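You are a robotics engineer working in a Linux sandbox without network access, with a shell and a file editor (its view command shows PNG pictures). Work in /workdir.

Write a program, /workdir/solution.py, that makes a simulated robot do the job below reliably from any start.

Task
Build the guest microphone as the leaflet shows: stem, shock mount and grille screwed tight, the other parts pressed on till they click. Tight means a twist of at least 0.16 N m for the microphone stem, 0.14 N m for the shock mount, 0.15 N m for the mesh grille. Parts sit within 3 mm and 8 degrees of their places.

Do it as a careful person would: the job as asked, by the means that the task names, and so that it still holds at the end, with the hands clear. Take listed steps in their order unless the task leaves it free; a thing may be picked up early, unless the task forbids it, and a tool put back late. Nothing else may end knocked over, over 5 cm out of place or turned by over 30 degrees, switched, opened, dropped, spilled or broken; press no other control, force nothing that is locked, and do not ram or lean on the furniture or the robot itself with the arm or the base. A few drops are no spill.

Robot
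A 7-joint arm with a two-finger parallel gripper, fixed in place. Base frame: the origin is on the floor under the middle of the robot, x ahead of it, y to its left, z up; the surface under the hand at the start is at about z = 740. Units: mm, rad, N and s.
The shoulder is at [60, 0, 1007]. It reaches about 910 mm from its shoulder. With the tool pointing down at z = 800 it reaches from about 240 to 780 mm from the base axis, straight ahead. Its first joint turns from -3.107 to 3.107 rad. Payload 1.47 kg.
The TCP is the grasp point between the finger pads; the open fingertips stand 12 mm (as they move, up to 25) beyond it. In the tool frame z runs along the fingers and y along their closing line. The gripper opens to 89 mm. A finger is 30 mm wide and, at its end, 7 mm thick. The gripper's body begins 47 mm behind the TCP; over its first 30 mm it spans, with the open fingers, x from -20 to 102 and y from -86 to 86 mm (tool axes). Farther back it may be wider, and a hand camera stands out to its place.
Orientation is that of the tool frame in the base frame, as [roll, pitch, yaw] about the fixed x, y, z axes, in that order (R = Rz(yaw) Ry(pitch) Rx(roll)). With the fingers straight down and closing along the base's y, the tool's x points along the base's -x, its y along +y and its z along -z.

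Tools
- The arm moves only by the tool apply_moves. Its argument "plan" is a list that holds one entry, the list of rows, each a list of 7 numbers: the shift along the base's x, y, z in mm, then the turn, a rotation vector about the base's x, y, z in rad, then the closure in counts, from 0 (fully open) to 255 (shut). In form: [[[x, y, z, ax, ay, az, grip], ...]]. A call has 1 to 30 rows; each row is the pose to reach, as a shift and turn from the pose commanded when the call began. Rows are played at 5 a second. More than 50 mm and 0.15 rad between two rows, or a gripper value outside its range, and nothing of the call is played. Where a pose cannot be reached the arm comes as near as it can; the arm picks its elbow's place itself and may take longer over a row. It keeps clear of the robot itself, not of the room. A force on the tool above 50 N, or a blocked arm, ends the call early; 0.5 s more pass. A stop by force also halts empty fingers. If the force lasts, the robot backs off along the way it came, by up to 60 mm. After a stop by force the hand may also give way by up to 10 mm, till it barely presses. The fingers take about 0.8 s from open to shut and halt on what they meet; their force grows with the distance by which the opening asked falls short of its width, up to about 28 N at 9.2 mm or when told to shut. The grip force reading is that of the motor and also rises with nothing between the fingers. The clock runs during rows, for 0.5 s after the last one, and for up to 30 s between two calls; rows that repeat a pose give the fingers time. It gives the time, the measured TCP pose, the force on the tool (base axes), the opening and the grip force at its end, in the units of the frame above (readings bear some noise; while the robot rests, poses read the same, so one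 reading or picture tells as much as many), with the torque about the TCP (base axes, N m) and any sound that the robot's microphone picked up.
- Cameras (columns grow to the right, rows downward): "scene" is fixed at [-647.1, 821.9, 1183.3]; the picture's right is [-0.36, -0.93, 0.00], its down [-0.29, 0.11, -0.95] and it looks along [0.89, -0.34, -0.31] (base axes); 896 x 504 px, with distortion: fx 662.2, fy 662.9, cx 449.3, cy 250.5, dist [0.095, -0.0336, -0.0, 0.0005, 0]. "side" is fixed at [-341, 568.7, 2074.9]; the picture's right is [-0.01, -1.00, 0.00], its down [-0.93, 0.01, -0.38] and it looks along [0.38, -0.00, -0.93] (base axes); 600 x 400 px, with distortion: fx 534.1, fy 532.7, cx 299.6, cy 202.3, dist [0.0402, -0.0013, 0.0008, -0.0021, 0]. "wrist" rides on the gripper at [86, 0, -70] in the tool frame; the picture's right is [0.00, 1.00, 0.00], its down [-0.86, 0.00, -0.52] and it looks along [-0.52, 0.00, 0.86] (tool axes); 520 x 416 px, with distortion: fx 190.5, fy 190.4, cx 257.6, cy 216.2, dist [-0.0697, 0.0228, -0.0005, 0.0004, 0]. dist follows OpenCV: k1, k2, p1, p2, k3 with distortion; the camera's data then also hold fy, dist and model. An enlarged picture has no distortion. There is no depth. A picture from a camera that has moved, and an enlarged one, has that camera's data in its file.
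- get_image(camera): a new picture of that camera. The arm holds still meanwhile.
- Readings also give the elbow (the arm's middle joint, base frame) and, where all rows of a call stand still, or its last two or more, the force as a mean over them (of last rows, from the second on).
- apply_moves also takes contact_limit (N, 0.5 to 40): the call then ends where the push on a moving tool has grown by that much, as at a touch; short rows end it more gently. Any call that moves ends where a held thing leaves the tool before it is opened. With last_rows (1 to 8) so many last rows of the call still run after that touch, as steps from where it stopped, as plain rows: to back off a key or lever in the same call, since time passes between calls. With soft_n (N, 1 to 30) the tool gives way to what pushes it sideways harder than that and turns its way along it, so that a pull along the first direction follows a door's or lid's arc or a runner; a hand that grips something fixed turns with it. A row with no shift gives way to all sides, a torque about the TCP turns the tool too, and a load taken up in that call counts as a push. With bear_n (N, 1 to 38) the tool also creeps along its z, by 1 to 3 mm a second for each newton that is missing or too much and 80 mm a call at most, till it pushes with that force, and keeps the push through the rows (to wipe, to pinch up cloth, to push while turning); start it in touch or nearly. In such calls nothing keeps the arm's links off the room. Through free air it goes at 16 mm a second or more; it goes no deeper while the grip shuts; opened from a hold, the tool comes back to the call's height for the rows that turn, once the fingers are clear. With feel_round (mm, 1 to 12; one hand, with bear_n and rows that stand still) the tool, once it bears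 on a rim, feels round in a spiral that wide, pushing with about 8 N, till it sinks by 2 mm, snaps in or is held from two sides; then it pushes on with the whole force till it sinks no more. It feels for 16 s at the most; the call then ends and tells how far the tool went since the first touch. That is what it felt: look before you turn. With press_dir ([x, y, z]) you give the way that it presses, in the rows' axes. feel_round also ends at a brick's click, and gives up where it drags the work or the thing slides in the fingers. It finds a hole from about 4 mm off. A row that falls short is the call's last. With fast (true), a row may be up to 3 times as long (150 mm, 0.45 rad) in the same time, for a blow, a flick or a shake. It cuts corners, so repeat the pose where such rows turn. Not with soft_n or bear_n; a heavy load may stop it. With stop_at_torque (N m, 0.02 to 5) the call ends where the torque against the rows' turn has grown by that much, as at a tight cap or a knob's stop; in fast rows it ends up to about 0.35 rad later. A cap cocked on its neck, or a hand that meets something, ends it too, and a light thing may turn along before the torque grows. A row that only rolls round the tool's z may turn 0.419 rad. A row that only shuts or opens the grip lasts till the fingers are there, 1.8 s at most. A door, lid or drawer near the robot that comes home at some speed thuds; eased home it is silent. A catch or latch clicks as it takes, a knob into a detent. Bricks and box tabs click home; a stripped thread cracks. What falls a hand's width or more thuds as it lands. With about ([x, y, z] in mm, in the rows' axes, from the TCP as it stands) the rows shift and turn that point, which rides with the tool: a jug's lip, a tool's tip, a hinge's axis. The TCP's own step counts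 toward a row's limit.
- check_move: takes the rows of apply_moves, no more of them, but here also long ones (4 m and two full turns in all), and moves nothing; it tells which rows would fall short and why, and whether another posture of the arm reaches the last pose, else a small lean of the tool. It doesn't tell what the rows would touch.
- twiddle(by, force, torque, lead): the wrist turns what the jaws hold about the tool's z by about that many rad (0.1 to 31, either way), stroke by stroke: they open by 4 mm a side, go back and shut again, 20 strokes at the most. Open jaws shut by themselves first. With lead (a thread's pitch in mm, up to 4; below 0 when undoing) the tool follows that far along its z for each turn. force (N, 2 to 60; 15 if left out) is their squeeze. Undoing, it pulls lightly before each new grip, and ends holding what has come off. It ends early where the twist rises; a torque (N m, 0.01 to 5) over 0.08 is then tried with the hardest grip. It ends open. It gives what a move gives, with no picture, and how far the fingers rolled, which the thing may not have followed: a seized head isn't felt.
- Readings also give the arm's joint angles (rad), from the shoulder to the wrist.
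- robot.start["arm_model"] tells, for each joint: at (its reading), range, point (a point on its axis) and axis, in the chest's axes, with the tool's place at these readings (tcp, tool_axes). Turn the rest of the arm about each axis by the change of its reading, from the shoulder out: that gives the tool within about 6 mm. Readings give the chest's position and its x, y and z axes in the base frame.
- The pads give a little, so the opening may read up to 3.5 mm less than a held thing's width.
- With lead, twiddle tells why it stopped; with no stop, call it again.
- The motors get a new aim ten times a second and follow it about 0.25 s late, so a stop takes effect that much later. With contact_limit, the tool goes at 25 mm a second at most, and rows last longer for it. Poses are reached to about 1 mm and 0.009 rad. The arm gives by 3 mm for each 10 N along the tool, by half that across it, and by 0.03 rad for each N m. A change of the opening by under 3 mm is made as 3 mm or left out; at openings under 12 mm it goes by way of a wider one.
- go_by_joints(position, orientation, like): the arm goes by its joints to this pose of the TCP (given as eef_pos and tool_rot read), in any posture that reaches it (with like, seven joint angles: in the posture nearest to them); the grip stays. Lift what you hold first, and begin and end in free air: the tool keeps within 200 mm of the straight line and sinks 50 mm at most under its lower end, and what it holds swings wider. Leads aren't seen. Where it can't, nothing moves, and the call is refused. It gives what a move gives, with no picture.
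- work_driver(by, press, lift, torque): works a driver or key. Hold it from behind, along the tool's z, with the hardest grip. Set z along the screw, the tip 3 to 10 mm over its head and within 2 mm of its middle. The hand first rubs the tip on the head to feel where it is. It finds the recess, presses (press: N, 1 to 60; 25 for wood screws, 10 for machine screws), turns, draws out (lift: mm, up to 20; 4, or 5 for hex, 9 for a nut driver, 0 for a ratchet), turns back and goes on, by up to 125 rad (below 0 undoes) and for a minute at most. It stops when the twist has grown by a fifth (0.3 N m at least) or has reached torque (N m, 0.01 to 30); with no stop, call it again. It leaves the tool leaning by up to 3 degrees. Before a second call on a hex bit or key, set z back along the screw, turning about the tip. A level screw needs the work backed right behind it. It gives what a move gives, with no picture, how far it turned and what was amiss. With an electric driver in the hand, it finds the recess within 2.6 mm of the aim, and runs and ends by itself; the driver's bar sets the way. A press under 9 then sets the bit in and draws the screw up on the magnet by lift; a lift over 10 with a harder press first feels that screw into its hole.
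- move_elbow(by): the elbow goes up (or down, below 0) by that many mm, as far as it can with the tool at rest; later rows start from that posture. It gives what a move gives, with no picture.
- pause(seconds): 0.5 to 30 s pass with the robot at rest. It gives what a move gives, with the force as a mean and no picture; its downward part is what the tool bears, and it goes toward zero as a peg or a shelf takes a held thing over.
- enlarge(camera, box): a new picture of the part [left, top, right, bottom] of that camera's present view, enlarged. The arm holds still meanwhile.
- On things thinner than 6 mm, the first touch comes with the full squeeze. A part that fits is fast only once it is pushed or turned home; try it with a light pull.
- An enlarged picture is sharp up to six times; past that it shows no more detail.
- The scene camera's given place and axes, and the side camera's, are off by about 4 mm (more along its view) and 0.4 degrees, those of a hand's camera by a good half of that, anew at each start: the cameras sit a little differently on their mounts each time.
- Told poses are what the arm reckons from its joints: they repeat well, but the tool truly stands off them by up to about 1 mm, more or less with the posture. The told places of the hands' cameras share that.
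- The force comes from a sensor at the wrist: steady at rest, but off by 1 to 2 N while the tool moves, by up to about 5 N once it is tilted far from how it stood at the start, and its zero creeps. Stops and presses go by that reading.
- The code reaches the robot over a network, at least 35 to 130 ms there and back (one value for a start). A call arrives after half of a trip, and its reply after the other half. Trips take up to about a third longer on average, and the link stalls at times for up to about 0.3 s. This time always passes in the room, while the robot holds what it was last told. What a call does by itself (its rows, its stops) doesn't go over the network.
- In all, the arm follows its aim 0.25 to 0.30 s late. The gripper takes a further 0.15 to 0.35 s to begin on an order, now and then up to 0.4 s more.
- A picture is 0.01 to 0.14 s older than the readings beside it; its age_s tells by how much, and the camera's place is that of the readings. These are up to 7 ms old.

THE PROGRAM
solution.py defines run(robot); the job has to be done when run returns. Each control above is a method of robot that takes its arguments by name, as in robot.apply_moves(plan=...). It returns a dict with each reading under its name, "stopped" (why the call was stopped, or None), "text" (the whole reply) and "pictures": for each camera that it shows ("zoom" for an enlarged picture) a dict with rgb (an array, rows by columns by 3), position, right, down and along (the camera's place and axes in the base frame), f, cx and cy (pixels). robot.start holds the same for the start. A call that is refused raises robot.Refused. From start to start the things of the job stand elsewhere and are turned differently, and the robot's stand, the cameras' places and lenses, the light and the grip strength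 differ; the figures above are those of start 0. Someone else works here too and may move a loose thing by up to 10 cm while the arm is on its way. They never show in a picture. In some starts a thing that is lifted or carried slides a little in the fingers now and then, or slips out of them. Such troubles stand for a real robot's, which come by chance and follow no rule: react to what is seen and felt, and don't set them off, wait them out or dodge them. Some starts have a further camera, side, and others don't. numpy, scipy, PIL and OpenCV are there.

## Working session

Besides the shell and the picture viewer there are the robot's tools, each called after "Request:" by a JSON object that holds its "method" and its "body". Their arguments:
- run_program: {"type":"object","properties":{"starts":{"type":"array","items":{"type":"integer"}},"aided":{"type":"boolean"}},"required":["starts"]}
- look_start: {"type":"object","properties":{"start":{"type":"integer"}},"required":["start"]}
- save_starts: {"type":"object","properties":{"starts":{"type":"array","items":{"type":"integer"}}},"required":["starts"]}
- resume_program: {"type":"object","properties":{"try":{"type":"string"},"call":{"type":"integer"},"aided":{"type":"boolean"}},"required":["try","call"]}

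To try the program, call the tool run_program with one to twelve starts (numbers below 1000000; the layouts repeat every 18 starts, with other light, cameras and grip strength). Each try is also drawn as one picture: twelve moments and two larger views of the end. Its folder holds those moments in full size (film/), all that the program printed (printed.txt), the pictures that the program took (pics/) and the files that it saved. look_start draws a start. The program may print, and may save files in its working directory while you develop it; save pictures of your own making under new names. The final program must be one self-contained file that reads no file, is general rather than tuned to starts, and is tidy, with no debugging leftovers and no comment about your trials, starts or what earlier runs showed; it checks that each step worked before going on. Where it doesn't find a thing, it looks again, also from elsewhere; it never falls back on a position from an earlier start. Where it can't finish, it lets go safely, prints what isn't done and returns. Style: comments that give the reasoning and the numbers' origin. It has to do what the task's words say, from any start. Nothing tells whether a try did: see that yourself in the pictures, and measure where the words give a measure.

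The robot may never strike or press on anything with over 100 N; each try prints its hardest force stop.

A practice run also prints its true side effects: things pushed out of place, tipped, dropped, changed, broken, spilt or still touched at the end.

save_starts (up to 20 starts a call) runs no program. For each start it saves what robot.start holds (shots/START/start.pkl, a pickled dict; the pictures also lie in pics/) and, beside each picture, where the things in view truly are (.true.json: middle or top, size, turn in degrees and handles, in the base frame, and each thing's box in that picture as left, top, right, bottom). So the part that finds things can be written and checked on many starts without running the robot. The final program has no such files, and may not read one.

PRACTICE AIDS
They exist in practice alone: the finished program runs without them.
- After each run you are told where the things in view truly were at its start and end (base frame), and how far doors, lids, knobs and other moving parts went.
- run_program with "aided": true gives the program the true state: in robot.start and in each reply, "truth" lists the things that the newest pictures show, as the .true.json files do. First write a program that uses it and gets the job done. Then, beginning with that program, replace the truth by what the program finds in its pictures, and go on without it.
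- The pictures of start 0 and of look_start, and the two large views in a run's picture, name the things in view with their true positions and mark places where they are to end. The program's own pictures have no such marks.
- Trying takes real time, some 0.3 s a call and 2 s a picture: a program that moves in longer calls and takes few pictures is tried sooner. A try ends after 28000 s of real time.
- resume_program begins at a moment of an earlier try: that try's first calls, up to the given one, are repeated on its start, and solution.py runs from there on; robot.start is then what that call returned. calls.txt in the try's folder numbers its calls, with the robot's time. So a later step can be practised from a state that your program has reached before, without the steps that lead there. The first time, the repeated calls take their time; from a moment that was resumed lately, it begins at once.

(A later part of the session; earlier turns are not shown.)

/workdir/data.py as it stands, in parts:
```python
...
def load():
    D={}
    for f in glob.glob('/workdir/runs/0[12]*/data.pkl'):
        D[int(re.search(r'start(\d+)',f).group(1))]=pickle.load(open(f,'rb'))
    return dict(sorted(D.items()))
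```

```bash
cd /workdir && cut -c1-230 runs/021_start0/log.txt | head -150
```

```text
advance microphone stem cpu=0
survey  cpu=0
  #2 t=5.4 n=23 [-63.54 246.15  -1.3    0.23   0.1   -2.34   0.  ]  -> [-33.2, 619.1, 1060.1] w=88.8 F=[0.1, 0.0, 0.4] Mz=0.01 q=[ 1.73  0.45  0.07  1.22 -0.21  1.37  1.03]  
  #6 t=7.7 n=6 [ 121.24 -119.98   -0.1    -0.      0.      0.      0.  ]  -> [88.6, 497.8, 1059.4] w=88.8 F=[0.0, 0.3, 0.2] Mz=-0.01 q=[ 1.55 -0.05  0.03  1.88 -0.15  1.18  0.83]  
  #10 t=9.9 n=6 [ 120.31 -118.22    0.6    -0.      0.      0.      0.  ]  -> [208.6, 379.9, 1060.5] w=88.8 F=[-0.1, 0.0, 0.2] Mz=-0.02 q=[ 1.44 -0.39 -0.17  2.21 -0.17  1.15  0.55]  
  spot 1.35 microphone foot c=[166.1 564.9 763. ] tilt=0.0 err=[0.1 2.9 0. ] true tilt=0 yaw=-45.3/-45.0
  spot 0.06 leaflet None
  spot 0.76 pop screen c=[  1.8 739.7 857. ] tilt=1.9 err=[-2.2  0.7  0. ] true tilt=0 yaw=134.7/-45.0
  spot 1.14 foam cover c=[267.4 310.4 772. ] tilt=2.6 err=[-0.6  2.4 -3. ] true tilt=0
  spot 1.06 microphone body c=[ 63.6 471.3 765.1] tilt=90.5 err=[-0.4  3.3 -1.9] true tilt=90
  spot 1.11 microphone capsule c=[232.3 406.2 755.4] tilt=2.0 err=[-0.7  2.2 -1.6] true tilt=0
  spot 0.93 shock mount c=[-55.9 524.7 762.4] tilt=3.2 err=[-0.9  2.7 -2.6] true tilt=13
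  spot 1.05 mesh grille c=[376.3 411.6 766.7] tilt=0.7 err=[-0.7  2.6 -2.3] true tilt=0
  spot 0.86 microphone stem c=[ 37.2 681.6 762.9] tilt=89.9 err=[-3.8  1.6  3.9] true tilt=96
  #14 t=23.4 n=14 [ -42.47  185.04 -152.48   -0.21    0.03    1.29    0.  ]  -> [165.8, 565.7, 908.1] w=88.8 F=[0.4, 0.1, 0.0] Mz=-0.01 q=[ 1.51  0.41 -0.15  1.68  0.06  1.06 -0.74]  
  #17 t=27.3 n=15 [ 0.33 -0.76 -0.08 -0.    0.01  1.5   0.  ]  -> [166.0, 564.5, 907.8] w=88.8 F=[0.0, 0.2, 0.2] Mz=-0.01 q=[ 1.32  0.4   0.08  1.68 -0.04  1.06 -2.17]  
  #20 t=32.4 n=21 [ 0.05  0.31  0.16  0.01 -0.01 -2.33  0.  ]  -> [166.5, 565.4, 908.4] w=88.8 F=[-0.1, 0.6, -0.2] Mz=0.0 q=[ 1.58  0.41 -0.23  1.68  0.1   1.06  0.06]  
  #21 t=34.7 n=8 [-0.37 -0.46 -0.38  0.    0.   -0.77  0.  ]  -> [165.7, 564.5, 907.8] w=88.8 F=[0.0, 0.0, 0.0] Mz=0.0 q=[ 1.7   0.42 -0.37  1.69  0.17  1.06  0.79]  
  #24 t=38.6 n=15 [ 0.43  0.44  0.23  0.   -0.   -1.5   0.  ]  -> [166.1, 564.8, 907.8] w=88.8 F=[-0.1, 0.1, 0.1] Mz=-0.01 q=[ 1.89  0.47 -0.6   1.68  0.29  1.08  2.2 ]  
  = microphone foot c=[164.8 562.9 763. ] tilt=0.0 err=[-1.2  0.9  0. ] true tilt=0 yaw=-45.0/-45.0
  = pop screen's holder c=[ -1.1 738.  754.1] tilt=1.9
  = microphone stem c=[ 39.6 683.6 760.4] tilt=95.2 err=[-1.4  3.6  1.4] true tilt=96
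  = shock mount c=[-57.3 521.9 764.2] tilt=2.9 err=[-2.3 -0.1 -0.8] true tilt=13
  = microphone body c=[ 62.3 468.8 767. ] tilt=90.7 err=[-1.7  0.8 -0. ] true tilt=90
  = microphone capsule c=[231.1 404.3 758. ] tilt=3.0 err=[-1.9  0.3  1. ] true tilt=0
  = mesh grille c=[374.7 410.1 769. ] tilt=0.7 err=[-2.3  1.1  0. ] true tilt=0
  = foam cover c=[266.3 308.4 775. ] tilt=2.4 err=[-1.7  0.4  0. ] true tilt=0
  = pop screen c=[  2.2 740.  856.6] tilt=0.3 err=[-1.8  1.  -0.4] true tilt=0 yaw=135.1/-45.0
  correction [-0.93 -0.22 -1.16 -8.55  4.28 -0.74]
inspect microphone stem cpu=13
  #27 t=43.5 n=6 [-109.35  109.72  -41.68   -0.     -0.      0.49    0.  ]  -> [57.1, 674.3, 866.1] w=88.8 F=[0.0, 0.1, 0.1] Mz=0.0 q=[ 1.82  0.87 -0.42  1.1   0.33  1.24  1.95]  
  #30 t=50.5 n=30 [-102.1   -74.96    4.06    0.24   -0.48    2.05    0.  ]  -> [-45.1, 599.8, 870.4] w=88.8 F=[-0.3, 0.2, 0.0] Mz=-0.03 q=[ 1.96  0.36 -0.21  2.05 -0.14  0.31  0.34]  
  #31 t=51.6 n=2 [  0.1   -0.46 -28.15   0.01   0.     0.     0.  ]  -> [-45.1, 599.1, 842.2] w=88.8 F=[-0.5, 0.2, 0.5] Mz=0.0 q=[ 1.95  0.41 -0.2   2.08 -0.14  0.22  0.34]  
  #34 t=56.0 n=17 [174.61  90.44  30.75  -0.45  -0.1    0.51   0.  ]  -> [129.6, 689.5, 873.6] w=88.8 F=[0.1, 0.1, 0.3] Mz=0.0 q=[ 1.49  0.94 -0.04  0.91  0.04  1.3  -0.64]  
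  inspect True 1.17 microphone stem c=[ 39.5 680.6 759. ] tilt=95.4 err=[-1.5  0.6 -0. ] true tilt=96
pick microphone stem cpu=15
approach microphone stem cpu=15
  #36 t=58.6 n=1 [  0.    0.    0.    0.    0.    0.  123.2]  -> [129.7, 689.4, 873.3] w=46.0 F=[0.0, 0.0, 0.1] Mz=0.0 q=[ 1.49  0.94 -0.04  0.91  0.04  1.3  -0.64]  
  #38 t=64.3 n=24 [-63.69  -9.48 -35.2   -0.55   0.33  -2.06 123.2 ]  -> [66.1, 679.6, 837.5] w=46.0 F=[-0.3, -0.1, 0.4] Mz=0.0 q=[ 1.46  0.97 -0.12  1.01  0.65  1.32  1.2 ]  
  approach slant=65 lean=30 hold=[-14.5    0.    26.43]
  check True 0.54 pic 39 microphone stem c=[ 39.5 680.4 759. ] tilt=95.5 err=[-1.5  0.4  0. ] true tilt=96
  #40 t=65.7 n=3 [ -5.09   0.25  -8.03   0.    -0.     0.   123.2 ]  -> [61.0, 680.7, 829.6] w=46.0 F=[-0.1, -0.1, 0.3] Mz=0.02 q=[ 1.46  0.98 -0.11  1.03  0.65  1.29  1.18]  
  #41 t=68.5 n=3 [-27.41  -0.16 -46.65  -0.     0.    -0.01 123.2 ] {'contact_limit': 3.5} -> [33.5, 679.5, 782.7] w=46.0 F=[-0.2, 0.1, 0.3] Mz=0.02 q=[ 1.52  1.02 -0.13  1.08  0.7   1.2   1.17]  
  #42 t=69.7 n=3 [ -2.95   1.12  -4.92   0.    -0.     0.   123.2 ] {'contact_limit': 3.5} -> [30.2, 681.1, 777.8] w=46.0 F=[-0.1, 0.0, 0.3] Mz=0.01 q=[ 1.52  1.04 -0.13  1.07  0.7   1.2   1.17]  
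  #43 t=71.2 n=1 [  0.   0.   0.   0.   0.   0. 255.]  -> [29.9, 681.2, 778.5] w=30.0 F=[-0.3, 0.6, 0.4] Mz=0.01 q=[ 1.53  1.03 -0.13  1.08  0.7   1.18  1.16]  
  #44 t=72.4 n=3 [  0.   0.  30.   0.   0.   0. 255.]  -> [30.6, 681.2, 808.3] w=30.0 F=[-0.2, -0.1, -1.7] Mz=0.0 q=[ 1.52  0.98 -0.13  1.09  0.68  1.22  1.19]  
insert microphone stem cpu=15
  #46 t=77.1 n=27 [ 136.92 -131.07   35.28   -0.35   -1.64   -0.28  255.  ]  -> [117.3, 557.0, 863.4] w=30.0 F=[0.0, 0.1, -2.0] Mz=-0.06 q=[ 1.85  0.86 -0.37  1.16 -0.14  1.62  1.81]  stopped in row 18: the arm was blocked (arm ne
SETBACK in insert: the hand met something
SETBACK in advance: the hand met something
back_off  cpu=15
  #47 t=79.7 n=3 [  0.   0.  50.   0.   0.   0. 255.] {'contact_limit': 10} -> [118.5, 557.4, 913.9] w=30.0 F=[0.4, -0.2, -2.2] Mz=-0.06 q=[ 1.85  0.82 -0.37  1.08 -0.15  1.73  1.78]  
advance microphone stem cpu=15
insert microphone stem cpu=15
  #49 t=82.2 n=8 [ 49.02  -7.27 -70.32   0.08  -0.67   0.04 255.  ]  -> [167.0, 549.6, 843.6] w=30.0 F=[0.3, 0.1, -1.6] Mz=-0.09 q=[ 1.87  0.93 -0.2   1.3  -0.75  1.63  2.33]  
  check False 0.00 pic 51 microphone foot c=[164.8 562.9 763. ] tilt=0.0 err=[-1.2  0.9  0. ] true tilt=0 yaw=-45.0/-45.0
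SETBACK in insert: the foot is no longer where it was
SETBACK in advance: the foot is no longer where it was
back_off  cpu=15
  #52 t=85.3 n=3 [  0.   0.  50.   0.   0.   0. 255.] {'contact_limit': 10} -> [167.1, 549.5, 893.7] w=30.0 F=[0.4, 0.2, -1.9] Mz=-0.11 q=[ 1.86  0.85 -0.18  1.3  -0.79  1.7   2.28]  
advance microphone stem cpu=15
survey  cpu=15
  #54 t=90.2 n=20 [-193.7    62.44  166.3    -0.69    0.89    1.63  255.  ]  -> [-26.7, 612.0, 1059.9] w=30.0 F=[0.1, 0.1, -1.8] Mz=-0.01 q=[ 1.5   0.44  0.39  1.25 -0.34  1.39  0.41]  
  #58 t=92.5 n=6 [ 120.43 -120.14    0.1     0.      0.      0.    255.  ]  -> [94.2, 491.7, 1060.1] w=30.0 F=[-0.1, -0.1, -1.4] Mz=0.0 q=[ 1.23 -0.08  0.32  1.9  -0.12  1.17  0.1 ]  
  #62 t=94.7 n=6 [ 119.87 -119.92   -0.1     0.     -0.      0.    255.  ]  -> [213.7, 372.2, 1059.8] w=30.0 F=[-0.1, 0.1, -1.2] Mz=-0.01 q=[ 1.14 -0.41  0.07  2.23 -0.06  1.14 -0.26]  
  spot 1.35 microphone foot c=[165.1 562.9 763. ] tilt=0.0 err=[-0.9  0.9  0. ] true tilt=0 yaw=-45.0/-45.0
  spot 1.15 leaflet c=[341.7 799.  872.8] tilt=0.0
  spot 0.71 pop screen c=[ 39.2 788.6 857. ] tilt=0.4 err=[35.2 49.6  0. ] true tilt=0 yaw=-33.3/-45.0
  spot 0.78 foam cover c=[268.7 302.5 774.7] tilt=81.3 err=[ 0.7 -5.5 -0.3] true tilt=0
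  spot 0.86 microphone body c=[ 65.5 469.4 765.8] tilt=89.9 err=[-1.5  0.4 -1.2] true tilt=90
  spot 1.18 microphone capsule c=[230.8 405.  759.4] tilt=4.2 err=[-2.2  1.   2.4] true tilt=0
  spot 0.89 shock mount c=[-56.6 522.6 763.8] tilt=13.5 err=[-1.6  0.6 -1.2] true tilt=13
  spot 1.08 mesh grille c=[374.8 410.4 769.7] tilt=0.1 err=[-2.2  1.4  0.7] true tilt=0
  = microphone foot c=[165.1 562.9 763. ] tilt=0.0 err=[-0.9  0.9  0. ] true tilt=0 yaw=-45.0/-45.0
  = leaflet c=[341.7 799.  872.8] tilt=0.0
  = pop screen's holder c=[ -1.1 738.  754.1] tilt=1.9
  = microphone stem c=[ 216.8  391.8 1050.9] tilt=56.5 err=[-0.2 -0.2 -1.1] true tilt=57
  = shock mount c=[-56.6 522.6 763.8] tilt=13.5 err=[-1.6  0.6 -1.2] true tilt=13
  = microphone body c=[ 65.5 469.4 765.8] tilt=89.9 err=[-1.5  0.4 -1.2] true tilt=90
  = microphone capsule c=[230.8 405.  759.4] tilt=4.2 err=[-2.2  1.   2.4] true tilt=0
  = mesh grille c=[374.8 410.4 769.7] tilt=0.1 err=[-2.2  1.4  0.7] true tilt=0
  = foam cover c=[268.7 302.5 774.7] tilt=81.3 err=[ 0.7 -5.5 -0.3] true tilt=0
  = pop screen c=[ 39.2 788.6 857. ] tilt=0.4 err=[35.2 49.6  0. ] true tilt=0 yaw=-33.3/-45.0
  correction [-0.93 -0.22 -1.16 -8.55  4.28 -0.74]
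insert microphone stem cpu=25
  #66 t=108.9 n=20 [ -10.69  167.37 -216.22    0.79    0.74    1.4   255.  ]  -> [202.8, 539.5, 844.0] w=30.0 F=[-0.7, 0.3, -1.1] Mz=0.05 q=[ 0.85  0.82  0.13  1.49  0.89  1.52 -2.37]  
  check True 0.74 pic 68 microphone foot c=[164.9 562.8 763. ] tilt=0.0 err=[-1.1  0.8  0. ] true tilt=0 yaw=-44.8/-45.0
  hold True 0.63 pic 67 moved [ 1.1   0.17  0.52  0.07 -0.48  0.16] microphone stem c=[183.5 543.6 856.2] tilt=0.5 err=[-1.5  0.6  0.2] true tilt=1
  check True 0.75 pic 67 microphone foot c=[164.9 562.8 763. ] tilt=0.0 err=[-1.1  0.8  0. ] true tilt=0 yaw=-44.8/-45.0
  #70 t=110.8 n=3 [  1.2   -0.4  -34.36   0.     0.01   0.   255.  ]  -> [204.1, 538.7, 809.2] w=30.0 F=[-0.4, 0.4, -1.2] Mz=0.08 q=[ 0.84  0.9   0.13  1.46  0.89  1.5  -2.41]  
  hold True 0.67 pic 71 moved [-0.4   0.23 -0.23  0.04 -0.3   0.08] microphone stem c=[185.2 542.9 821.4] tilt=0.1 err=[-1.8 -0.1  0.4] true tilt=1
  check False 0.00 pic 71 microphone foot c=[164.9 562.8 763. ] tilt=0.0 err=[-1.1  0.8  0. ] true tilt=0 yaw=-44.8/-45.0
  #72 t=112.3 n=3 [ -0.4    0.18  -8.39  -0.     0.     0.   255.  ]  -> [203.3, 539.3, 801.1] w=30.0 F=[-0.6, 0.4, -0.9] Mz=0.07 q=[ 0.84  0.92  0.14  1.44  0.88  1.5  -2.42]  
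  #73 t=113.5 n=3 [  0.4   -0.42  -0.29  -0.     0.    -0.01 255.  ]  -> [204.2, 539.1, 800.7] w=30.0 F=[-0.6, 0.3, -0.9] Mz=0.05 q=[ 0.84  0.92  0.14  1.45  0.88  1.5  -2.41]  
  #74 t=115.8 n=11 [ -0.5   -0.22 -15.89   0.01   0.     0.   255.  ] {'contact_limit': 3.5} -> [203.6, 538.9, 790.7] w=30.0 F=[-0.8, 0.2, 0.0] Mz=0.09 q=[ 0.84  0.94  0.14  1.45  0.88  1.48 -2.43]  stopped in row 8: the force on 
  inserted over_seat=3.8
screw microphone stem cpu=25
  #75 t=117.1 n=1 [  0.     0.     0.     0.     0.     0.   140.39]  -> [203.7, 538.9, 790.7] w=39.6 F=[-0.7, 0.4, 0.7] Mz=0.06 q=[ 0.84  0.94  0.14  1.45  0.88  1.48 -2.43]  
  #76 t=118.5 n=4 [ 62.51 -12.53  28.91   0.     0.     0.   140.39]  -> [266.3, 526.4, 819.6] w=39.6 F=[-0.8, 0.3, 0.8] Mz=0.05 q=[ 0.76  0.98  0.13  1.27  0.82  1.63 -2.38]  
  #77 t=119.9 n=1 [  0.     0.     0.     0.     0.     0.   134.66]  -> [266.5, 526.4, 819.8] w=42.4 F=[-0.6, 0.4, 0.5] Mz=0.06 q=[ 0.75  0.99  0.13  1.27  0.82  1.63 -2.38]  
  #79 t=124.9 n=21 [-81.7   16.68  46.69   0.11  -1.16   0.51 134.66]  -> [184.9, 543.4, 866.4] w=42.4 F=[0.0, 0.2, 0.1] Mz=0.0 q=[ 1.34  0.39  0.01  1.82 -0.01  0.93 -2.18]  
  check True 0.64 pic 80 microphone stem c=[185.  542.5 802.9] tilt=0.2 err=[-1.   0.5 -0.1] true tilt=0
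  #81 t=128.6 n=4 [ -0.1   -0.32 -69.91   0.     0.     0.01 134.66] {'contact_limit': 3.5} -> [184.6, 542.8, 796.2] w=42.4 F=[0.0, 0.2, 0.2] Mz=0.0 q=[ 1.32  0.51  0.02  1.87 -0.02  0.76 -2.18]  
  #82 t=130.0 n=1 [  0.     0.     0.     0.     0.     0.   140.39]  -> [184.3, 542.8, 795.9] w=39.6 F=[-0.1, 0.1, 0.0] Mz=0.0 q=[ 1.32  0.51  0.02  1.87 -0.02  0.76 -2.18]  
  #83 t=131.0 n=2 [ -0.    -0.     0.    -0.    -0.     0.52 140.39]  -> [184.1, 542.8, 796.0] w=39.6 F=[-0.1, 0.0, 0.0] Mz=0.01 q=[ 1.26  0.51  0.1   1.87 -0.07  0.76 -2.67]  
  #84 t=132.3 n=3 [  0.7    0.28   0.42  -0.     0.     0.   140.39]  -> [184.8, 543.5, 797.2] w=39.6 F=[-0.1, 0.2, -0.2] Mz=-0.01 q=[ 1.26  0.51  0.1   1.87 -0.07  0.76 -2.66]  
  #85 t=133.7 n=1 [  0.   0.   0.   0.   0.   0. 255.]  -> [186.3, 542.7, 796.8] w=29.5 F=[1.7, -1.8, 0.5] Mz=-0.02 q=[ 1.25  0.51  0.1   1.87 -0.07  0.76 -2.67]  
  #86 t=137.3 n=8 [  0.     0.    -0.58   0.     0.    -2.9  255.  ] {'stop_at_torque': 0.08} -> [185.7, 542.4, 796.0] w=29.5 F=[1.3, -3.9, 1.2] Mz=0.03 q=[ 1.75  0.56 -0.45  1.86  0.32  0.8  -0.02]  
  #87 t=139.3 n=7 [  0.     0.    -0.54   0.     0.    -2.72 255.  ] {'stop_at_torque': 0.08} -> [185.9, 542.7, 795.5] w=29.5 F=[2.6, -1.4, -0.1] Mz=0.04 q=[ 1.98  0.66 -0.73  1.84  0.57  0.87  2.54]  
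  #88 t=140.2 n=1 [  0.     0.    -0.03   0.     0.    -0.16 255.  ] {'stop_at_torque': 0.08} -> [186.0, 542.7, 795.6] w=29.5 F=[2.5, -1.5, 0.5] Mz=0.02 q=[ 1.99  0.66 -0.74  1.84  0.57  0.87  2.7 ]  
  #89 t=141.4 n=1 [  0.     0.     0.     0.     0.     0.   140.39]  -> [185.1, 543.2, 795.6] w=40.4 F=[0.0, 0.1, 0.0] Mz=0.0 q=[ 1.99  0.66 -0.73  1.84  0.57  0.87  2.7 ]  
  #90 t=143.7 n=8 [ -0.    -0.     0.    -0.    -0.     2.9  140.39]  -> [185.1, 543.3, 796.0] w=40.4 F=[-0.6, 0.1, -0.3] Mz=0.01 q=[ 1.53  0.52 -0.2   1.87  0.13  0.76  0.08]  
  #91 t=145.7 n=7 [ -0.    -0.     0.    -0.    -0.     2.78 140.39]  -> [185.4, 543.2, 796.0] w=40.4 F=[-0.4, 0.0, -0.2] Mz=0.01 q=[ 1.05  0.53  0.32  1.87 -0.23  0.78 -2.46]  
  #92 t=146.7 n=1 [ -0.    -0.     0.    -0.    -0.     0.24 140.39]  -> [185.3, 543.1, 796.2] w=40.4 F=[-0.1, 0.1, -0.1] Mz=0.01 q=[ 1.01  0.54  0.37  1.86 -0.27  0.78 -2.67]  
  #93 t=148.0 n=3 [ -0.5   -0.02  -0.85  -0.     0.     0.   140.39]  -> [185.4, 543.2, 795.3] w=40.4 F=[-0.1, 0.1, -0.3] Mz=0.01 q=[ 1.01  0.55  0.37  1.87 -0.27  0.78 -2.67]  
  #94 t=149.4 n=1 [  0.   0.   0.   0.   0.   0. 255.]  -> [186.2, 542.7, 795.7] w=29.2 F=[1.8, -1.5, 0.5] Mz=-0.02 q=[ 1.01  0.55  0.37  1.86 -0.27  0.79 -2.67]  
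  #95 t=152.9 n=8 [  0.     0.    -0.58   0.     0.    -2.9  255.  ] {'stop_at_torque': 0.08} -> [185.8, 542.6, 794.8] w=29.2 F=[1.9, -1.4, 2.2] Mz=0.0 q=[ 1.49  0.52 -0.15  1.87  0.11  0.76 -0.02]  
  #96 t=155.3 n=7 [  0.     0.    -0.54   0.     0.    -2.72 255.  ] {'stop_at_torque': 0.08} -> [185.8, 542.5, 794.3] w=29.2 F=[2.2, -0.9, 0.7] Mz=0.02 q=[ 1.93  0.63 -0.67  1.85  0.51  0.84  2.44]  
  #97 t=156.2 n=1 [  0.     0.    -0.05   0.     0.    -0.26 255.  ] {'stop_at_torque': 0.08} -> [185.9, 542.6, 794.4] w=29.2 F=[2.3, -1.2, 2.2] Mz=0.02 q=[ 1.99  0.66 -0.73  1.84  0.57  0.87  2.66]  
  #98 t=157.4 n=1 [  0.     0.     0.     0.     0.     0.   140.39]  -> [184.9, 543.0, 794.3] w=40.0 F=[-0.2, 0.2, -0.1] Mz=0.0 q=[ 1.99  0.66 -0.73  1.84  0.57  0.87  2.66]  
  #99 t=159.7 n=8 [ -0.    -0.     0.    -0.    -0.     2.9  140.39]  -> [185.3, 542.9, 794.1] w=40.0 F=[-0.1, 0.1, -0.2] Mz=-0.02 q=[ 1.51  0.52 -0.19  1.87  0.13  0.76  0.04]  
  #100 t=161.7 n=7 [ -0.    -0.     0.    -0.    -0.     2.74 140.39]  -> [185.5, 543.2, 793.9] w=40.0 F=[0.1, 0.0, -0.2] Mz=0.01 q=[ 1.03  0.54  0.35  1.87 -0.25  0.77 -2.44]  
  #101 t=162.6 n=1 [ -0.    -0.     0.    -0.    -0.     0.26 140.39]  -> [184.4, 543.8, 794.1] w=40.0 F=[0.0, 0.0, -0.1] Mz=-0.01 q=[ 1.01  0.55  0.37  1.85 -0.27  0.79 -2.69]  
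  #102 t=163.8 n=3 [  0.4   -0.72   0.19   0.01  -0.     0.   140.39]  -> [185.4, 541.8, 794.0] w=40.0 F=[-0.2, 0.1, -0.2] Mz=0.01 q=[ 1.01  0.54  0.37  1.87 -0.27  0.78 -2.69]  
  #103 t=165.3 n=1 [  0.   0.   0.   0.   0.   0. 255.]  -> [185.8, 542.1, 794.0] w=29.5 F=[0.4, -0.7, -0.2] Mz=0.0 q=[ 1.01  0.55  0.37  1.87 -0.27  0.78 -2.69]  
  #104 t=169.1 n=8 [  0.     0.    -0.58   0.     0.    -2.9  255.  ] {'stop_at_torque': 0.08} -> [186.1, 543.4, 793.3] w=29.5 F=[0.7, 2.8, -0.2] Mz=0.03 q=[ 1.49  0.52 -0.16  1.87  0.12  0.76 -0.04]  
  #105 t=175.4 n=28 [  0.     0.    -0.54   0.     0.    -2.74 255.  ] {'stop_at_torque': 0.08} -> [185.7, 542.1, 792.6] w=29.5 F=[2.5, -0.9, 0.3] Mz=0.02 q=[ 1.93  0.63 -0.66  1.86  0.51  0.83  2.44]  
  #106 t=176.6 n=3 [  0.     0.    -0.05   0.     0.    -0.26 255.  ] {'stop_at_torque': 0.08} -> [185.5, 542.1, 792.6] w=29.5 F=[2.7, -0.9, 0.2] Mz=0.04 q=[ 1.99  0.66 -0.73  1.85  0.57  0.85  2.67]  
  #107 t=177.9 n=1 [  0.     0.     0.     0.     0.     0.   140.39]  -> [184.9, 542.7, 792.5] w=40.4 F=[-0.2, 0.2, -0.2] Mz=0.0 q=[ 1.98  0.66 -0.73  1.85  0.57  0.85  2.67]  
  #108 t=180.1 n=8 [ -0.    -0.     0.    -0.    -0.     2.9  140.39]  -> [185.7, 542.4, 793.2] w=40.4 F=[-0.3, -0.2, -0.4] Mz=0.0 q=[ 1.51  0.52 -0.18  1.87  0.13  0.76  0.05]  
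  #109 t=182.2 n=7 [ -0.    -0.     0.    -0.    -0.     2.75 140.39]  -> [184.5, 542.2, 792.8] w=40.4 F=[0.0, 0.2, -0.3] Mz=0.01 q=[ 1.04  0.54  0.34  1.87 -0.25  0.77 -2.45]  
  #110 t=183.2 n=1 [ -0.    -0.     0.    -0.    -0.     0.25 140.39]  -> [185.3, 542.3, 792.4] w=40.4 F=[-0.2, 0.1, -0.4] Mz=0.0 q=[ 0.99  0.55  0.39  1.87 -0.29  0.77 -2.67]  
  #111 t=184.4 n=3 [ -0.5    0.78   0.83  -0.     0.     0.   140.39]  -> [184.5, 543.5, 793.4] w=40.4 F=[-0.1, -0.1, -0.2] Mz=0.01 q=[ 0.99  0.55  0.39  1.87 -0.29  0.78 -2.66]  
  #112 t=185.9 n=1 [  0.   0.   0.   0.   0.   0. 255.]  -> [185.6, 542.7, 793.6] w=30.0 F=[2.1, -1.5, -0.2] Mz=-0.02 q=[ 0.99  0.56  0.39  1.86 -0.29  0.79 -2.67]  
  #113 t=189.4 n=29 [  0.     0.    -0.58   0.     0.    -2.9  255.  ] {'stop_at_torque': 0.08} -> [185.6, 542.6, 793.4] w=30.0 F=[1.2, -0.1, 0.0] Mz=-0.09 q=[ 1.14  0.53  0.22  1.87 -0.16  0.76 -1.84]  stopped in row 11: the torq
  #114 t=190.3 n=1 [  0.     0.    -0.01   0.     0.    -0.04 255.  ]  -> [185.5, 542.6, 793.4] w=30.0 F=[1.0, -0.1, -0.3] Mz=0.14 q=[ 1.15  0.53  0.22  1.87 -0.16  0.76 -1.81]  
  #115 t=191.1 n=1 [  0.     0.    -0.01   0.     0.    -0.04 255.  ]  -> [185.5, 542.6, 793.4] w=30.0 F=[0.2, 0.1, -0.4] Mz=0.15 q=[ 1.15  0.53  0.21  1.87 -0.15  0.76 -1.78]  
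  #116 t=192.0 n=1 [  0.     0.    -0.01   0.     0.    -0.04 255.  ]  -> [185.5, 542.6, 793.4] w=30.0 F=[0.3, -0.1, -0.2] Mz=0.19 q=[ 1.16  0.53  0.2   1.87 -0.15  0.76 -1.75]  
  #117 t=192.8 n=1 [  0.     0.    -0.01   0.     0.    -0.04 255.  ]  -> [185.5, 542.6, 793.4] w=30.0 F=[0.1, 0.0, -0.3] Mz=0.21 q=[ 1.16  0.52  0.2   1.87 -0.14  0.76 -1.72]  
  #118 t=193.7 n=1 [  0.     0.    -0.01   0.     0.    -0.04 255.  ]  -> [185.5, 542.6, 793.4] w=30.0 F=[0.2, 0.0, 0.0] Mz=0.22 q=[ 1.17  0.52  0.19  1.87 -0.14  0.76 -1.69]  
  #119 t=194.5 n=1 [  0.     0.    -0.01   0.     0.    -0.04 255.  ]  -> [185.5, 542.6, 793.4] w=30.0 F=[0.5, -0.2, -0.2] Mz=0.26 q=[ 1.17  0.52  0.19  1.87 -0.14  0.76 -1.66]  
  #120 t=195.4 n=1 [  0.     0.    -0.01   0.     0.    -0.04 255.  ]  -> [185.5, 542.6, 793.4] w=30.0 F=[0.2, 0.1, -0.1] Mz=0.26 q=[ 1.18  0.52  0.18  1.87 -0.13  0.76 -1.62]  
  #121 t=196.6 n=1 [  0.     0.     0.     0.     0.     0.   140.39]  -> [185.6, 542.5, 793.4] w=39.6 F=[0.0, 0.0, -0.1] Mz=0.0 q=[ 1.18  0.52  0.18  1.87 -0.13  0.76 -1.62]  
  #122 t=198.1 n=4 [  0.01   0.11  70.     0.     0.     0.   140.39]  -> [186.2, 542.6, 863.4] w=39.6 F=[0.0, 0.2, -0.4] Mz=0.0 q=[ 1.15  0.41  0.21  1.82 -0.11  0.92 -1.63]  
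  check True 0.68 pic 123 microphone stem c=[184.7 542.8 798.7] tilt=0.2 err=[-1.3  0.8 -0.3] true tilt=0
advance shock mount cpu=25
inspect shock mount cpu=25
  #125 t=200.7 n=8 [-258.07  -29.52    3.76    0.      0.      0.62  140.39]  -> [-72.3, 512.6, 867.3] w=39.6 F=[0.0, 0.0, 0.0] Mz=0.01 q=[ 1.42  0.34  0.45  1.94 -0.19  0.9  -1.71]  
  #128 t=203.2 n=7 [ 56.15  89.75   6.61   0.     0.    -0.52 140.39]  -> [-16.7, 603.2, 873.5] w=39.6 F=[-0.1, 0.3, -0.3] Mz=0.01 q=[ 1.48  0.57  0.28  1.55 -0.17  1.05 -1.34]  
  #131 t=208.2 n=20 [   8.88 -155.46    0.41   -0.     -0.01   -2.09  140.39]  -> [-7.6, 447.1, 874.2] w=39.6 F=[-0.2, 0.2, -0.2] Mz=0.0 q=[ 1.61  0.07  0.11  2.25 -0.02  0.83  0.68]  
```

```bash
cd /workdir && cut -c1-260 runs/021_start0/log.txt | tail -n +225 | grep -v "stop_at_torque\|  -0.04 255" | tail -50; grep -n "blocked" -r runs/021_start0/calls.txt | head
```

```text
  #203 t=315.2 n=15 [-44.84 132.31 -51.31  -0.3   -0.36  -1.35  88.82]  -> [56.7, 513.4, 841.4] w=58.0 F=[0.3, 0.3, -0.4] Mz=-0.04 q=[ 1.48  0.64  0.17  1.5  -0.16  1.45 -0.08]  
  approach slant=65 lean=25 hold=[-52.57   0.    36.19]
  check True 0.67 pic 204 microphone body c=[ 65.1 470.1 766.6] tilt=89.7 err=[-1.9  1.1 -0.4] true tilt=90
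  #205 t=316.7 n=3 [ 0.28 -3.66 -9.64  0.   -0.   -0.   88.82]  -> [56.7, 509.8, 831.6] w=58.0 F=[0.1, 0.3, -0.3] Mz=-0.04 q=[ 1.47  0.64  0.18  1.53 -0.16  1.42 -0.08]  
  #206 t=319.5 n=3 [  4.84 -22.18 -48.89   0.    -0.01  -0.    88.82] {'contact_limit': 3.5} -> [61.8, 487.1, 782.5] w=58.0 F=[0.6, 0.5, -0.2] Mz=-0.06 q=[ 1.48  0.64  0.14  1.68 -0.16  1.27 -0.07]  
  #207 t=320.7 n=3 [ 0.24 -1.94 -5.24  0.    0.   -0.   88.82] {'contact_limit': 3.5} -> [62.1, 485.0, 777.1] w=58.0 F=[0.3, 0.4, -0.2] Mz=-0.05 q=[ 1.48  0.64  0.14  1.69 -0.16  1.25 -0.07]  
  #208 t=322.7 n=1 [  0.   0.   0.   0.   0.   0. 255.]  -> [61.8, 485.3, 777.4] w=41.5 F=[1.7, -0.1, -0.1] Mz=0.02 q=[ 1.48  0.64  0.15  1.69 -0.16  1.25 -0.07]  
  #209 t=324.0 n=3 [  0.   0.  30.   0.   0.   0. 255.]  -> [61.7, 485.8, 807.9] w=41.5 F=[0.2, 0.2, -2.9] Mz=-0.05 q=[ 1.47  0.59  0.15  1.68 -0.15  1.31 -0.08]  
insert microphone body cpu=30
  #211 t=330.8 n=29 [112.44  59.71 168.22   1.26  -1.27  -1.51 255.  ]  -> [174.3, 545.0, 975.1] w=41.5 F=[0.4, 0.6, -2.6] Mz=-0.15 q=[ 1.96  0.58 -0.28  1.54 -0.88  1.57  2.16]  
  check True 0.51 pic 213 microphone foot c=[163.7 564.2 763. ] tilt=0.0 err=[-2.3  1.2  0. ] true tilt=0 yaw=-44.8/-45.0
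  hold True 0.63 pic 212 moved [-2.86 -0.75 -0.31 -0.02 -1.17 -0.05] microphone body c=[184.5 543.6 957. ] tilt=1.1 err=[-0.5  0.6 -1. ] true tilt=0
  check True 0.73 pic 212 shock mount c=[184.1 544.1 846. ] tilt=0.0 err=[-0.9  1.1  0. ] true tilt=0
  #215 t=332.6 n=3 [ -0.69   0.29 -29.72  -0.    -0.02   0.02 255.  ]  -> [173.6, 545.3, 945.6] w=41.5 F=[0.4, 0.5, -2.5] Mz=-0.16 q=[ 1.96  0.61 -0.27  1.58 -0.9   1.52  2.21]  
  hold True 0.69 pic 216 moved [ 1.04 -0.   -0.65 -0.01  0.23 -0.02] microphone body c=[183.6 544.2 928.8] tilt=0.3 err=[-0.4  1.2 -0.2] true tilt=0
  check True 0.67 pic 216 shock mount c=[184.3 543.8 846. ] tilt=0.0 err=[-0.7  0.8  0. ] true tilt=0
  #217 t=334.0 n=3 [  0.61  -0.42 -10.39  -0.    -0.     0.   255.  ]  -> [174.1, 545.4, 934.8] w=41.5 F=[0.4, 0.3, -2.4] Mz=-0.11 q=[ 1.96  0.63 -0.27  1.58 -0.9   1.52  2.23]  
  #218 t=335.3 n=3 [  0.11  -0.52   0.41   0.     0.    -0.   255.  ]  -> [173.8, 544.5, 935.7] w=41.5 F=[0.4, 0.3, -2.5] Mz=-0.11 q=[ 1.96  0.63 -0.27  1.59 -0.9   1.52  2.23]  
  #219 t=340.2 n=21 [  0.41   0.38 -31.49  -0.     0.    -0.   255.  ] {'contact_limit': 3.5} -> [174.7, 545.1, 907.7] w=41.5 F=[0.5, 0.7, 0.1] Mz=-0.13 q=[ 1.95  0.68 -0.26  1.59 -0.89  1.49  2.26]  stopped in row 21: the force on the tool changed by as much 
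  inserted over_seat=1.5
press microphone body cpu=30
  #220 t=341.5 n=1 [  0.     0.     0.     0.     0.     0.   107.44]  -> [174.7, 545.0, 907.7] w=50.9 F=[0.5, 0.5, 0.0] Mz=-0.13 q=[ 1.95  0.67 -0.26  1.59 -0.89  1.49  2.26]  
  #221 t=342.9 n=4 [-62.67  12.43  28.59   0.     0.     0.   107.44]  -> [111.6, 557.5, 936.4] w=50.9 F=[0.5, 0.4, -0.1] Mz=-0.13 q=[ 1.92  0.71 -0.09  1.42 -0.92  1.69  2.25]  
  #222 t=344.4 n=1 [  0.     0.     0.     0.     0.     0.   214.89]  -> [111.9, 557.4, 936.4] w=13.9 F=[0.5, 0.4, -0.1] Mz=-0.13 q=[ 1.92  0.71 -0.09  1.42 -0.92  1.69  2.25]  
  #224 t=346.0 n=18 [ 72.42 -13.64  89.06   0.55   1.03  -0.53 214.89]  -> [112.2, 557.0, 1009.1] w=13.9 F=[0.4, 0.5, 1.1] Mz=-0.13 q=[ 1.93  0.62 -0.09  1.36 -0.93  1.77  2.14]  stopped in row 5: the arm was blocked (arm near the robot's body); the commanded 
SETBACK in press: the hand met something
SETBACK in advance: the hand met something
back_off  cpu=30
  #225 t=347.2 n=1 [  0.     0.     0.     0.     0.     0.   180.79]  -> [112.2, 556.6, 1007.1] w=25.9 F=[0.5, 0.6, 0.0] Mz=-0.15 q=[ 1.93  0.62 -0.09  1.36 -0.93  1.77  2.14]  
  #226 t=348.1 n=4 [-62.62  12.28  28.78   0.     0.     0.   180.79] {'contact_limit': 10} -> [112.4, 556.5, 1007.0] w=25.9 F=[0.7, 0.5, 0.0] Mz=-0.14 q=[ 1.93  0.62 -0.09  1.36 -0.93  1.77  2.14]  stopped in row 1: the arm was blocked (arm near the robot's b
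SETBACK in back_off: the hand met something
END calls=226 real=280 cpu=30
```

View /workdir/runs/021_start0/film.png

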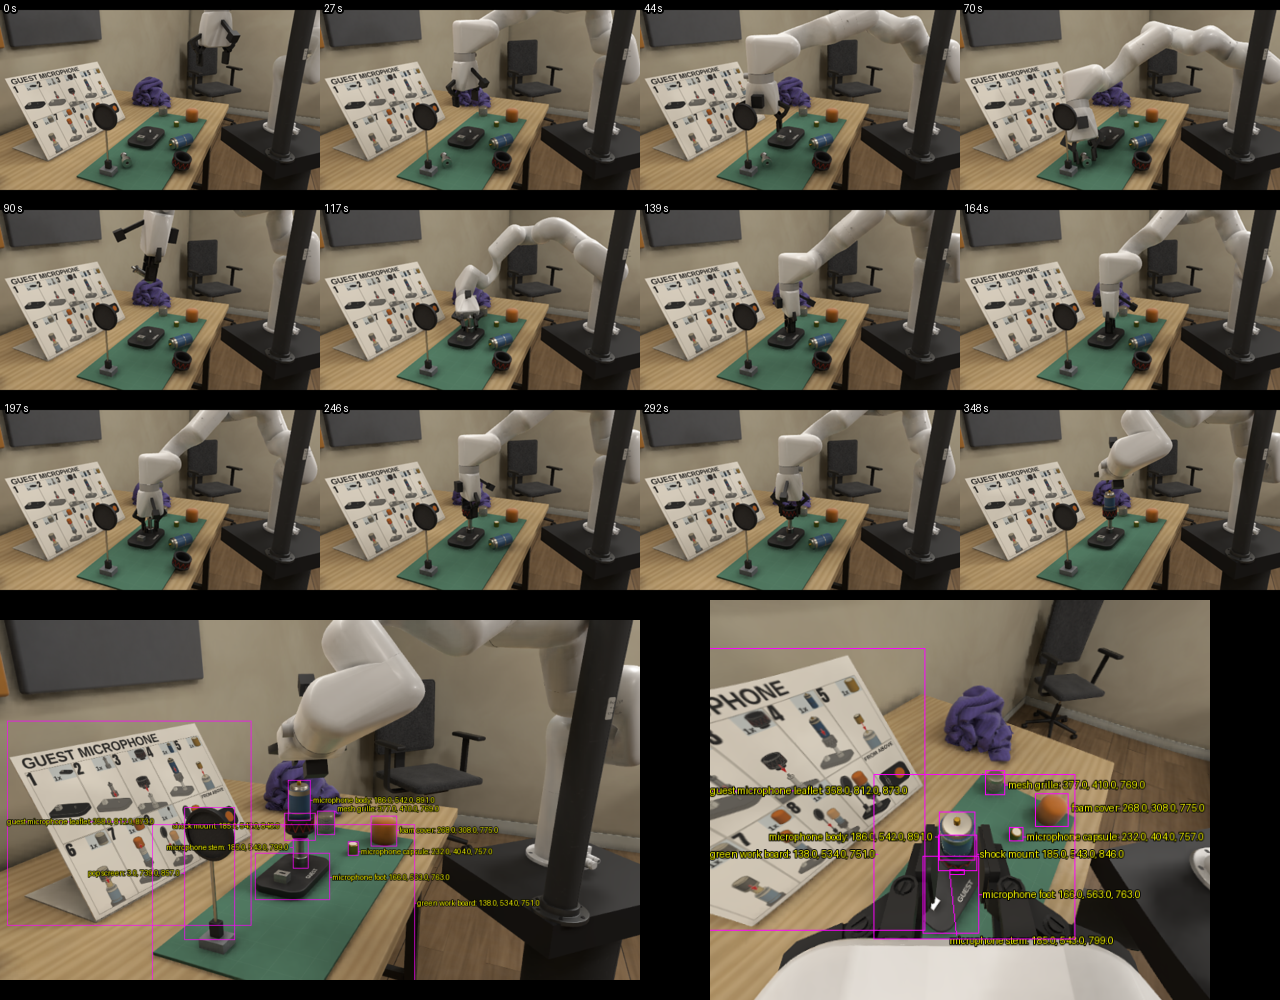

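```bash
cd /workdir && ls runs/021_start0 runs/021_start0/film; grep -n "block" runs/021_start0/* 2>/dev/null | cut -c1-600 | head; sed -n 44,48p runs/021_start0/calls.txt | cut -c1-400; python - <<'E'
import pickle
s=pickle.load(open('shots/0/start.pkl','rb'))
print(s['text'])
print(s['arm_model'])
E
```

```text
runs/021_start0:
calls.txt
film
film.png
log.txt
o
pics
printed.txt
solution.py

runs/021_start0/film:
00_0s.png
01_27s.png
02_44s.png
03_70s.png
04_90s.png
05_117s.png
06_139s.png
07_164s.png
08_197s.png
09_246s.png
10_292s.png
11_348s.png
runs/021_start0/log.txt:48:  #46 t=77.1 n=27 [ 136.92 -131.07   35.28   -0.35   -1.64   -0.28  255.  ]  -> [117.3, 557.0, 863.4] w=30.0 F=[0.0, 0.1, -2.0] Mz=-0.06 q=[ 1.85  0.86 -0.37  1.16 -0.14  1.62  1.81]  stopped in row 18: the arm was blocked (arm near the robot's body); the commanded pose is 
runs/021_start0/log.txt:249:  #224 t=346.0 n=18 [ 72.42 -13.64  89.06   0.55   1.03  -0.53 214.89]  -> [112.2, 557.0, 1009.1] w=13.9 F=[0.4, 0.5, 1.1] Mz=-0.13 q=[ 1.93  0.62 -0.09  1.36 -0.93  1.77  2.14]  stopped in row 5: the arm was blocked (arm near the robot's body); the commanded pose is n
runs/021_start0/log.txt:254:  #226 t=348.1 n=4 [-62.62  12.28  28.78   0.     0.     0.   180.79] {'contact_limit': 10} -> [112.4, 556.5, 1007.0] w=25.9 F=[0.7, 0.5, 0.0] Mz=-0.14 q=[ 1.93  0.62 -0.09  1.36 -0.93  1.77  2.14]  stopped in row 1: the arm was blocked (arm near the robot's body); the commanded pose is n
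runs/021_start0/solution.py:193:def block(size, colour, top=None, **placing):
runs/021_start0/solution.py:241:BOARD_SHAPE = Shape(block((*BOARD_SIZE, BOARD_Z - TABLE_Z), BOARD), spacing=8)
runs/021_start0/solution.py:242:HOLDER_SHAPE = Shape(block((32, 40, 16), GREY))
runs/021_start0/solution.py:243:LEAFLET_SHAPE = Shape(block((420, 306, 1), WHITE, at=(0, 76.5, 132.5), turn=EX * np.pi / 3),
runs/021_start0/solution.py:248:    block((18, 26, 16), BLACK, top=WHITE, at=SOCKET_AT + UP * 18),
runs/021_start0/solution.py:249:    block((4.7, 12.8, 0.05), WHITE, top=BLACK, at=SOCKET_AT + UP * 34),
runs/021_start0/solution.py:269:    block((4, 12, 16), STEEL),
44 72.4 s apply_moves
45 72.7 s check_move
46 77.1 s apply_moves
47 79.7 s apply_moves
48 80.0 s check_move
time_s: 0.0
eef_pos: [30.7, 372.5, 1061.3]
tool_rot: [-3.142, 0.0, -3.141]
force: [0.0, 0.0, 0.0]
moment: [0.0, 0.0, 0.0]
gripper_width: 88.8
gripper_force: 0.2
joint angles: [1.628, -0.358, 0.017, 2.128, 0.007, 1.372, -1.497]
elbow: [62.2, -53.1, 1300.0]
chest position: [0.0, 0.2, 1006.9]
chest axes: [[1.0, 0.0, 0.0], [0.0, 1.0, 0.0], [0.0, 0.0, 1.0]]
{'at': [1.62839, -0.35762, 0.0178, 2.12773, 0.00628, 1.37113, -1.49837], 'range': [[-3.05433, 3.05433], [-2.02458, 2.05949], [-3.05433, 3.05433], [-0.05236, 3.15905], [-3.05433, 3.05433], [-1.65806, 3.10669], [-3.05433, 3.05433]], 'point': [[60.0, 0.0, 0.0], [60.0, 0.0, 0.0], [65.9, -102.4, 274.5], [62.1, -53.4, 292.8], [36.1, 296.7, 301.0], [36.1, 296.7, 301.0], [30.5, 372.6, 204.0]], 'axis': [[0.0, 0.0, 1.0], [-0.9983, -0.0576, 0.0], [0.0201, -0.3495, 0.9367], [-0.9972, -0.0742, -0.0062], [-0.0715, 0.9776, -0.1979], [-0.9973, -0.0729, -0.0001], [0.0, 0.0004, -1.0]], 'slides': [False, False, False, False, False, False, False], 'tcp': [30.5, 372.6, 54.2], 'tool_axes': [[-1.0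, -0.0005, 0.0], [-0.0005, 1.0, 0.0004], [0.0, 0.0004, -1.0]]}
```

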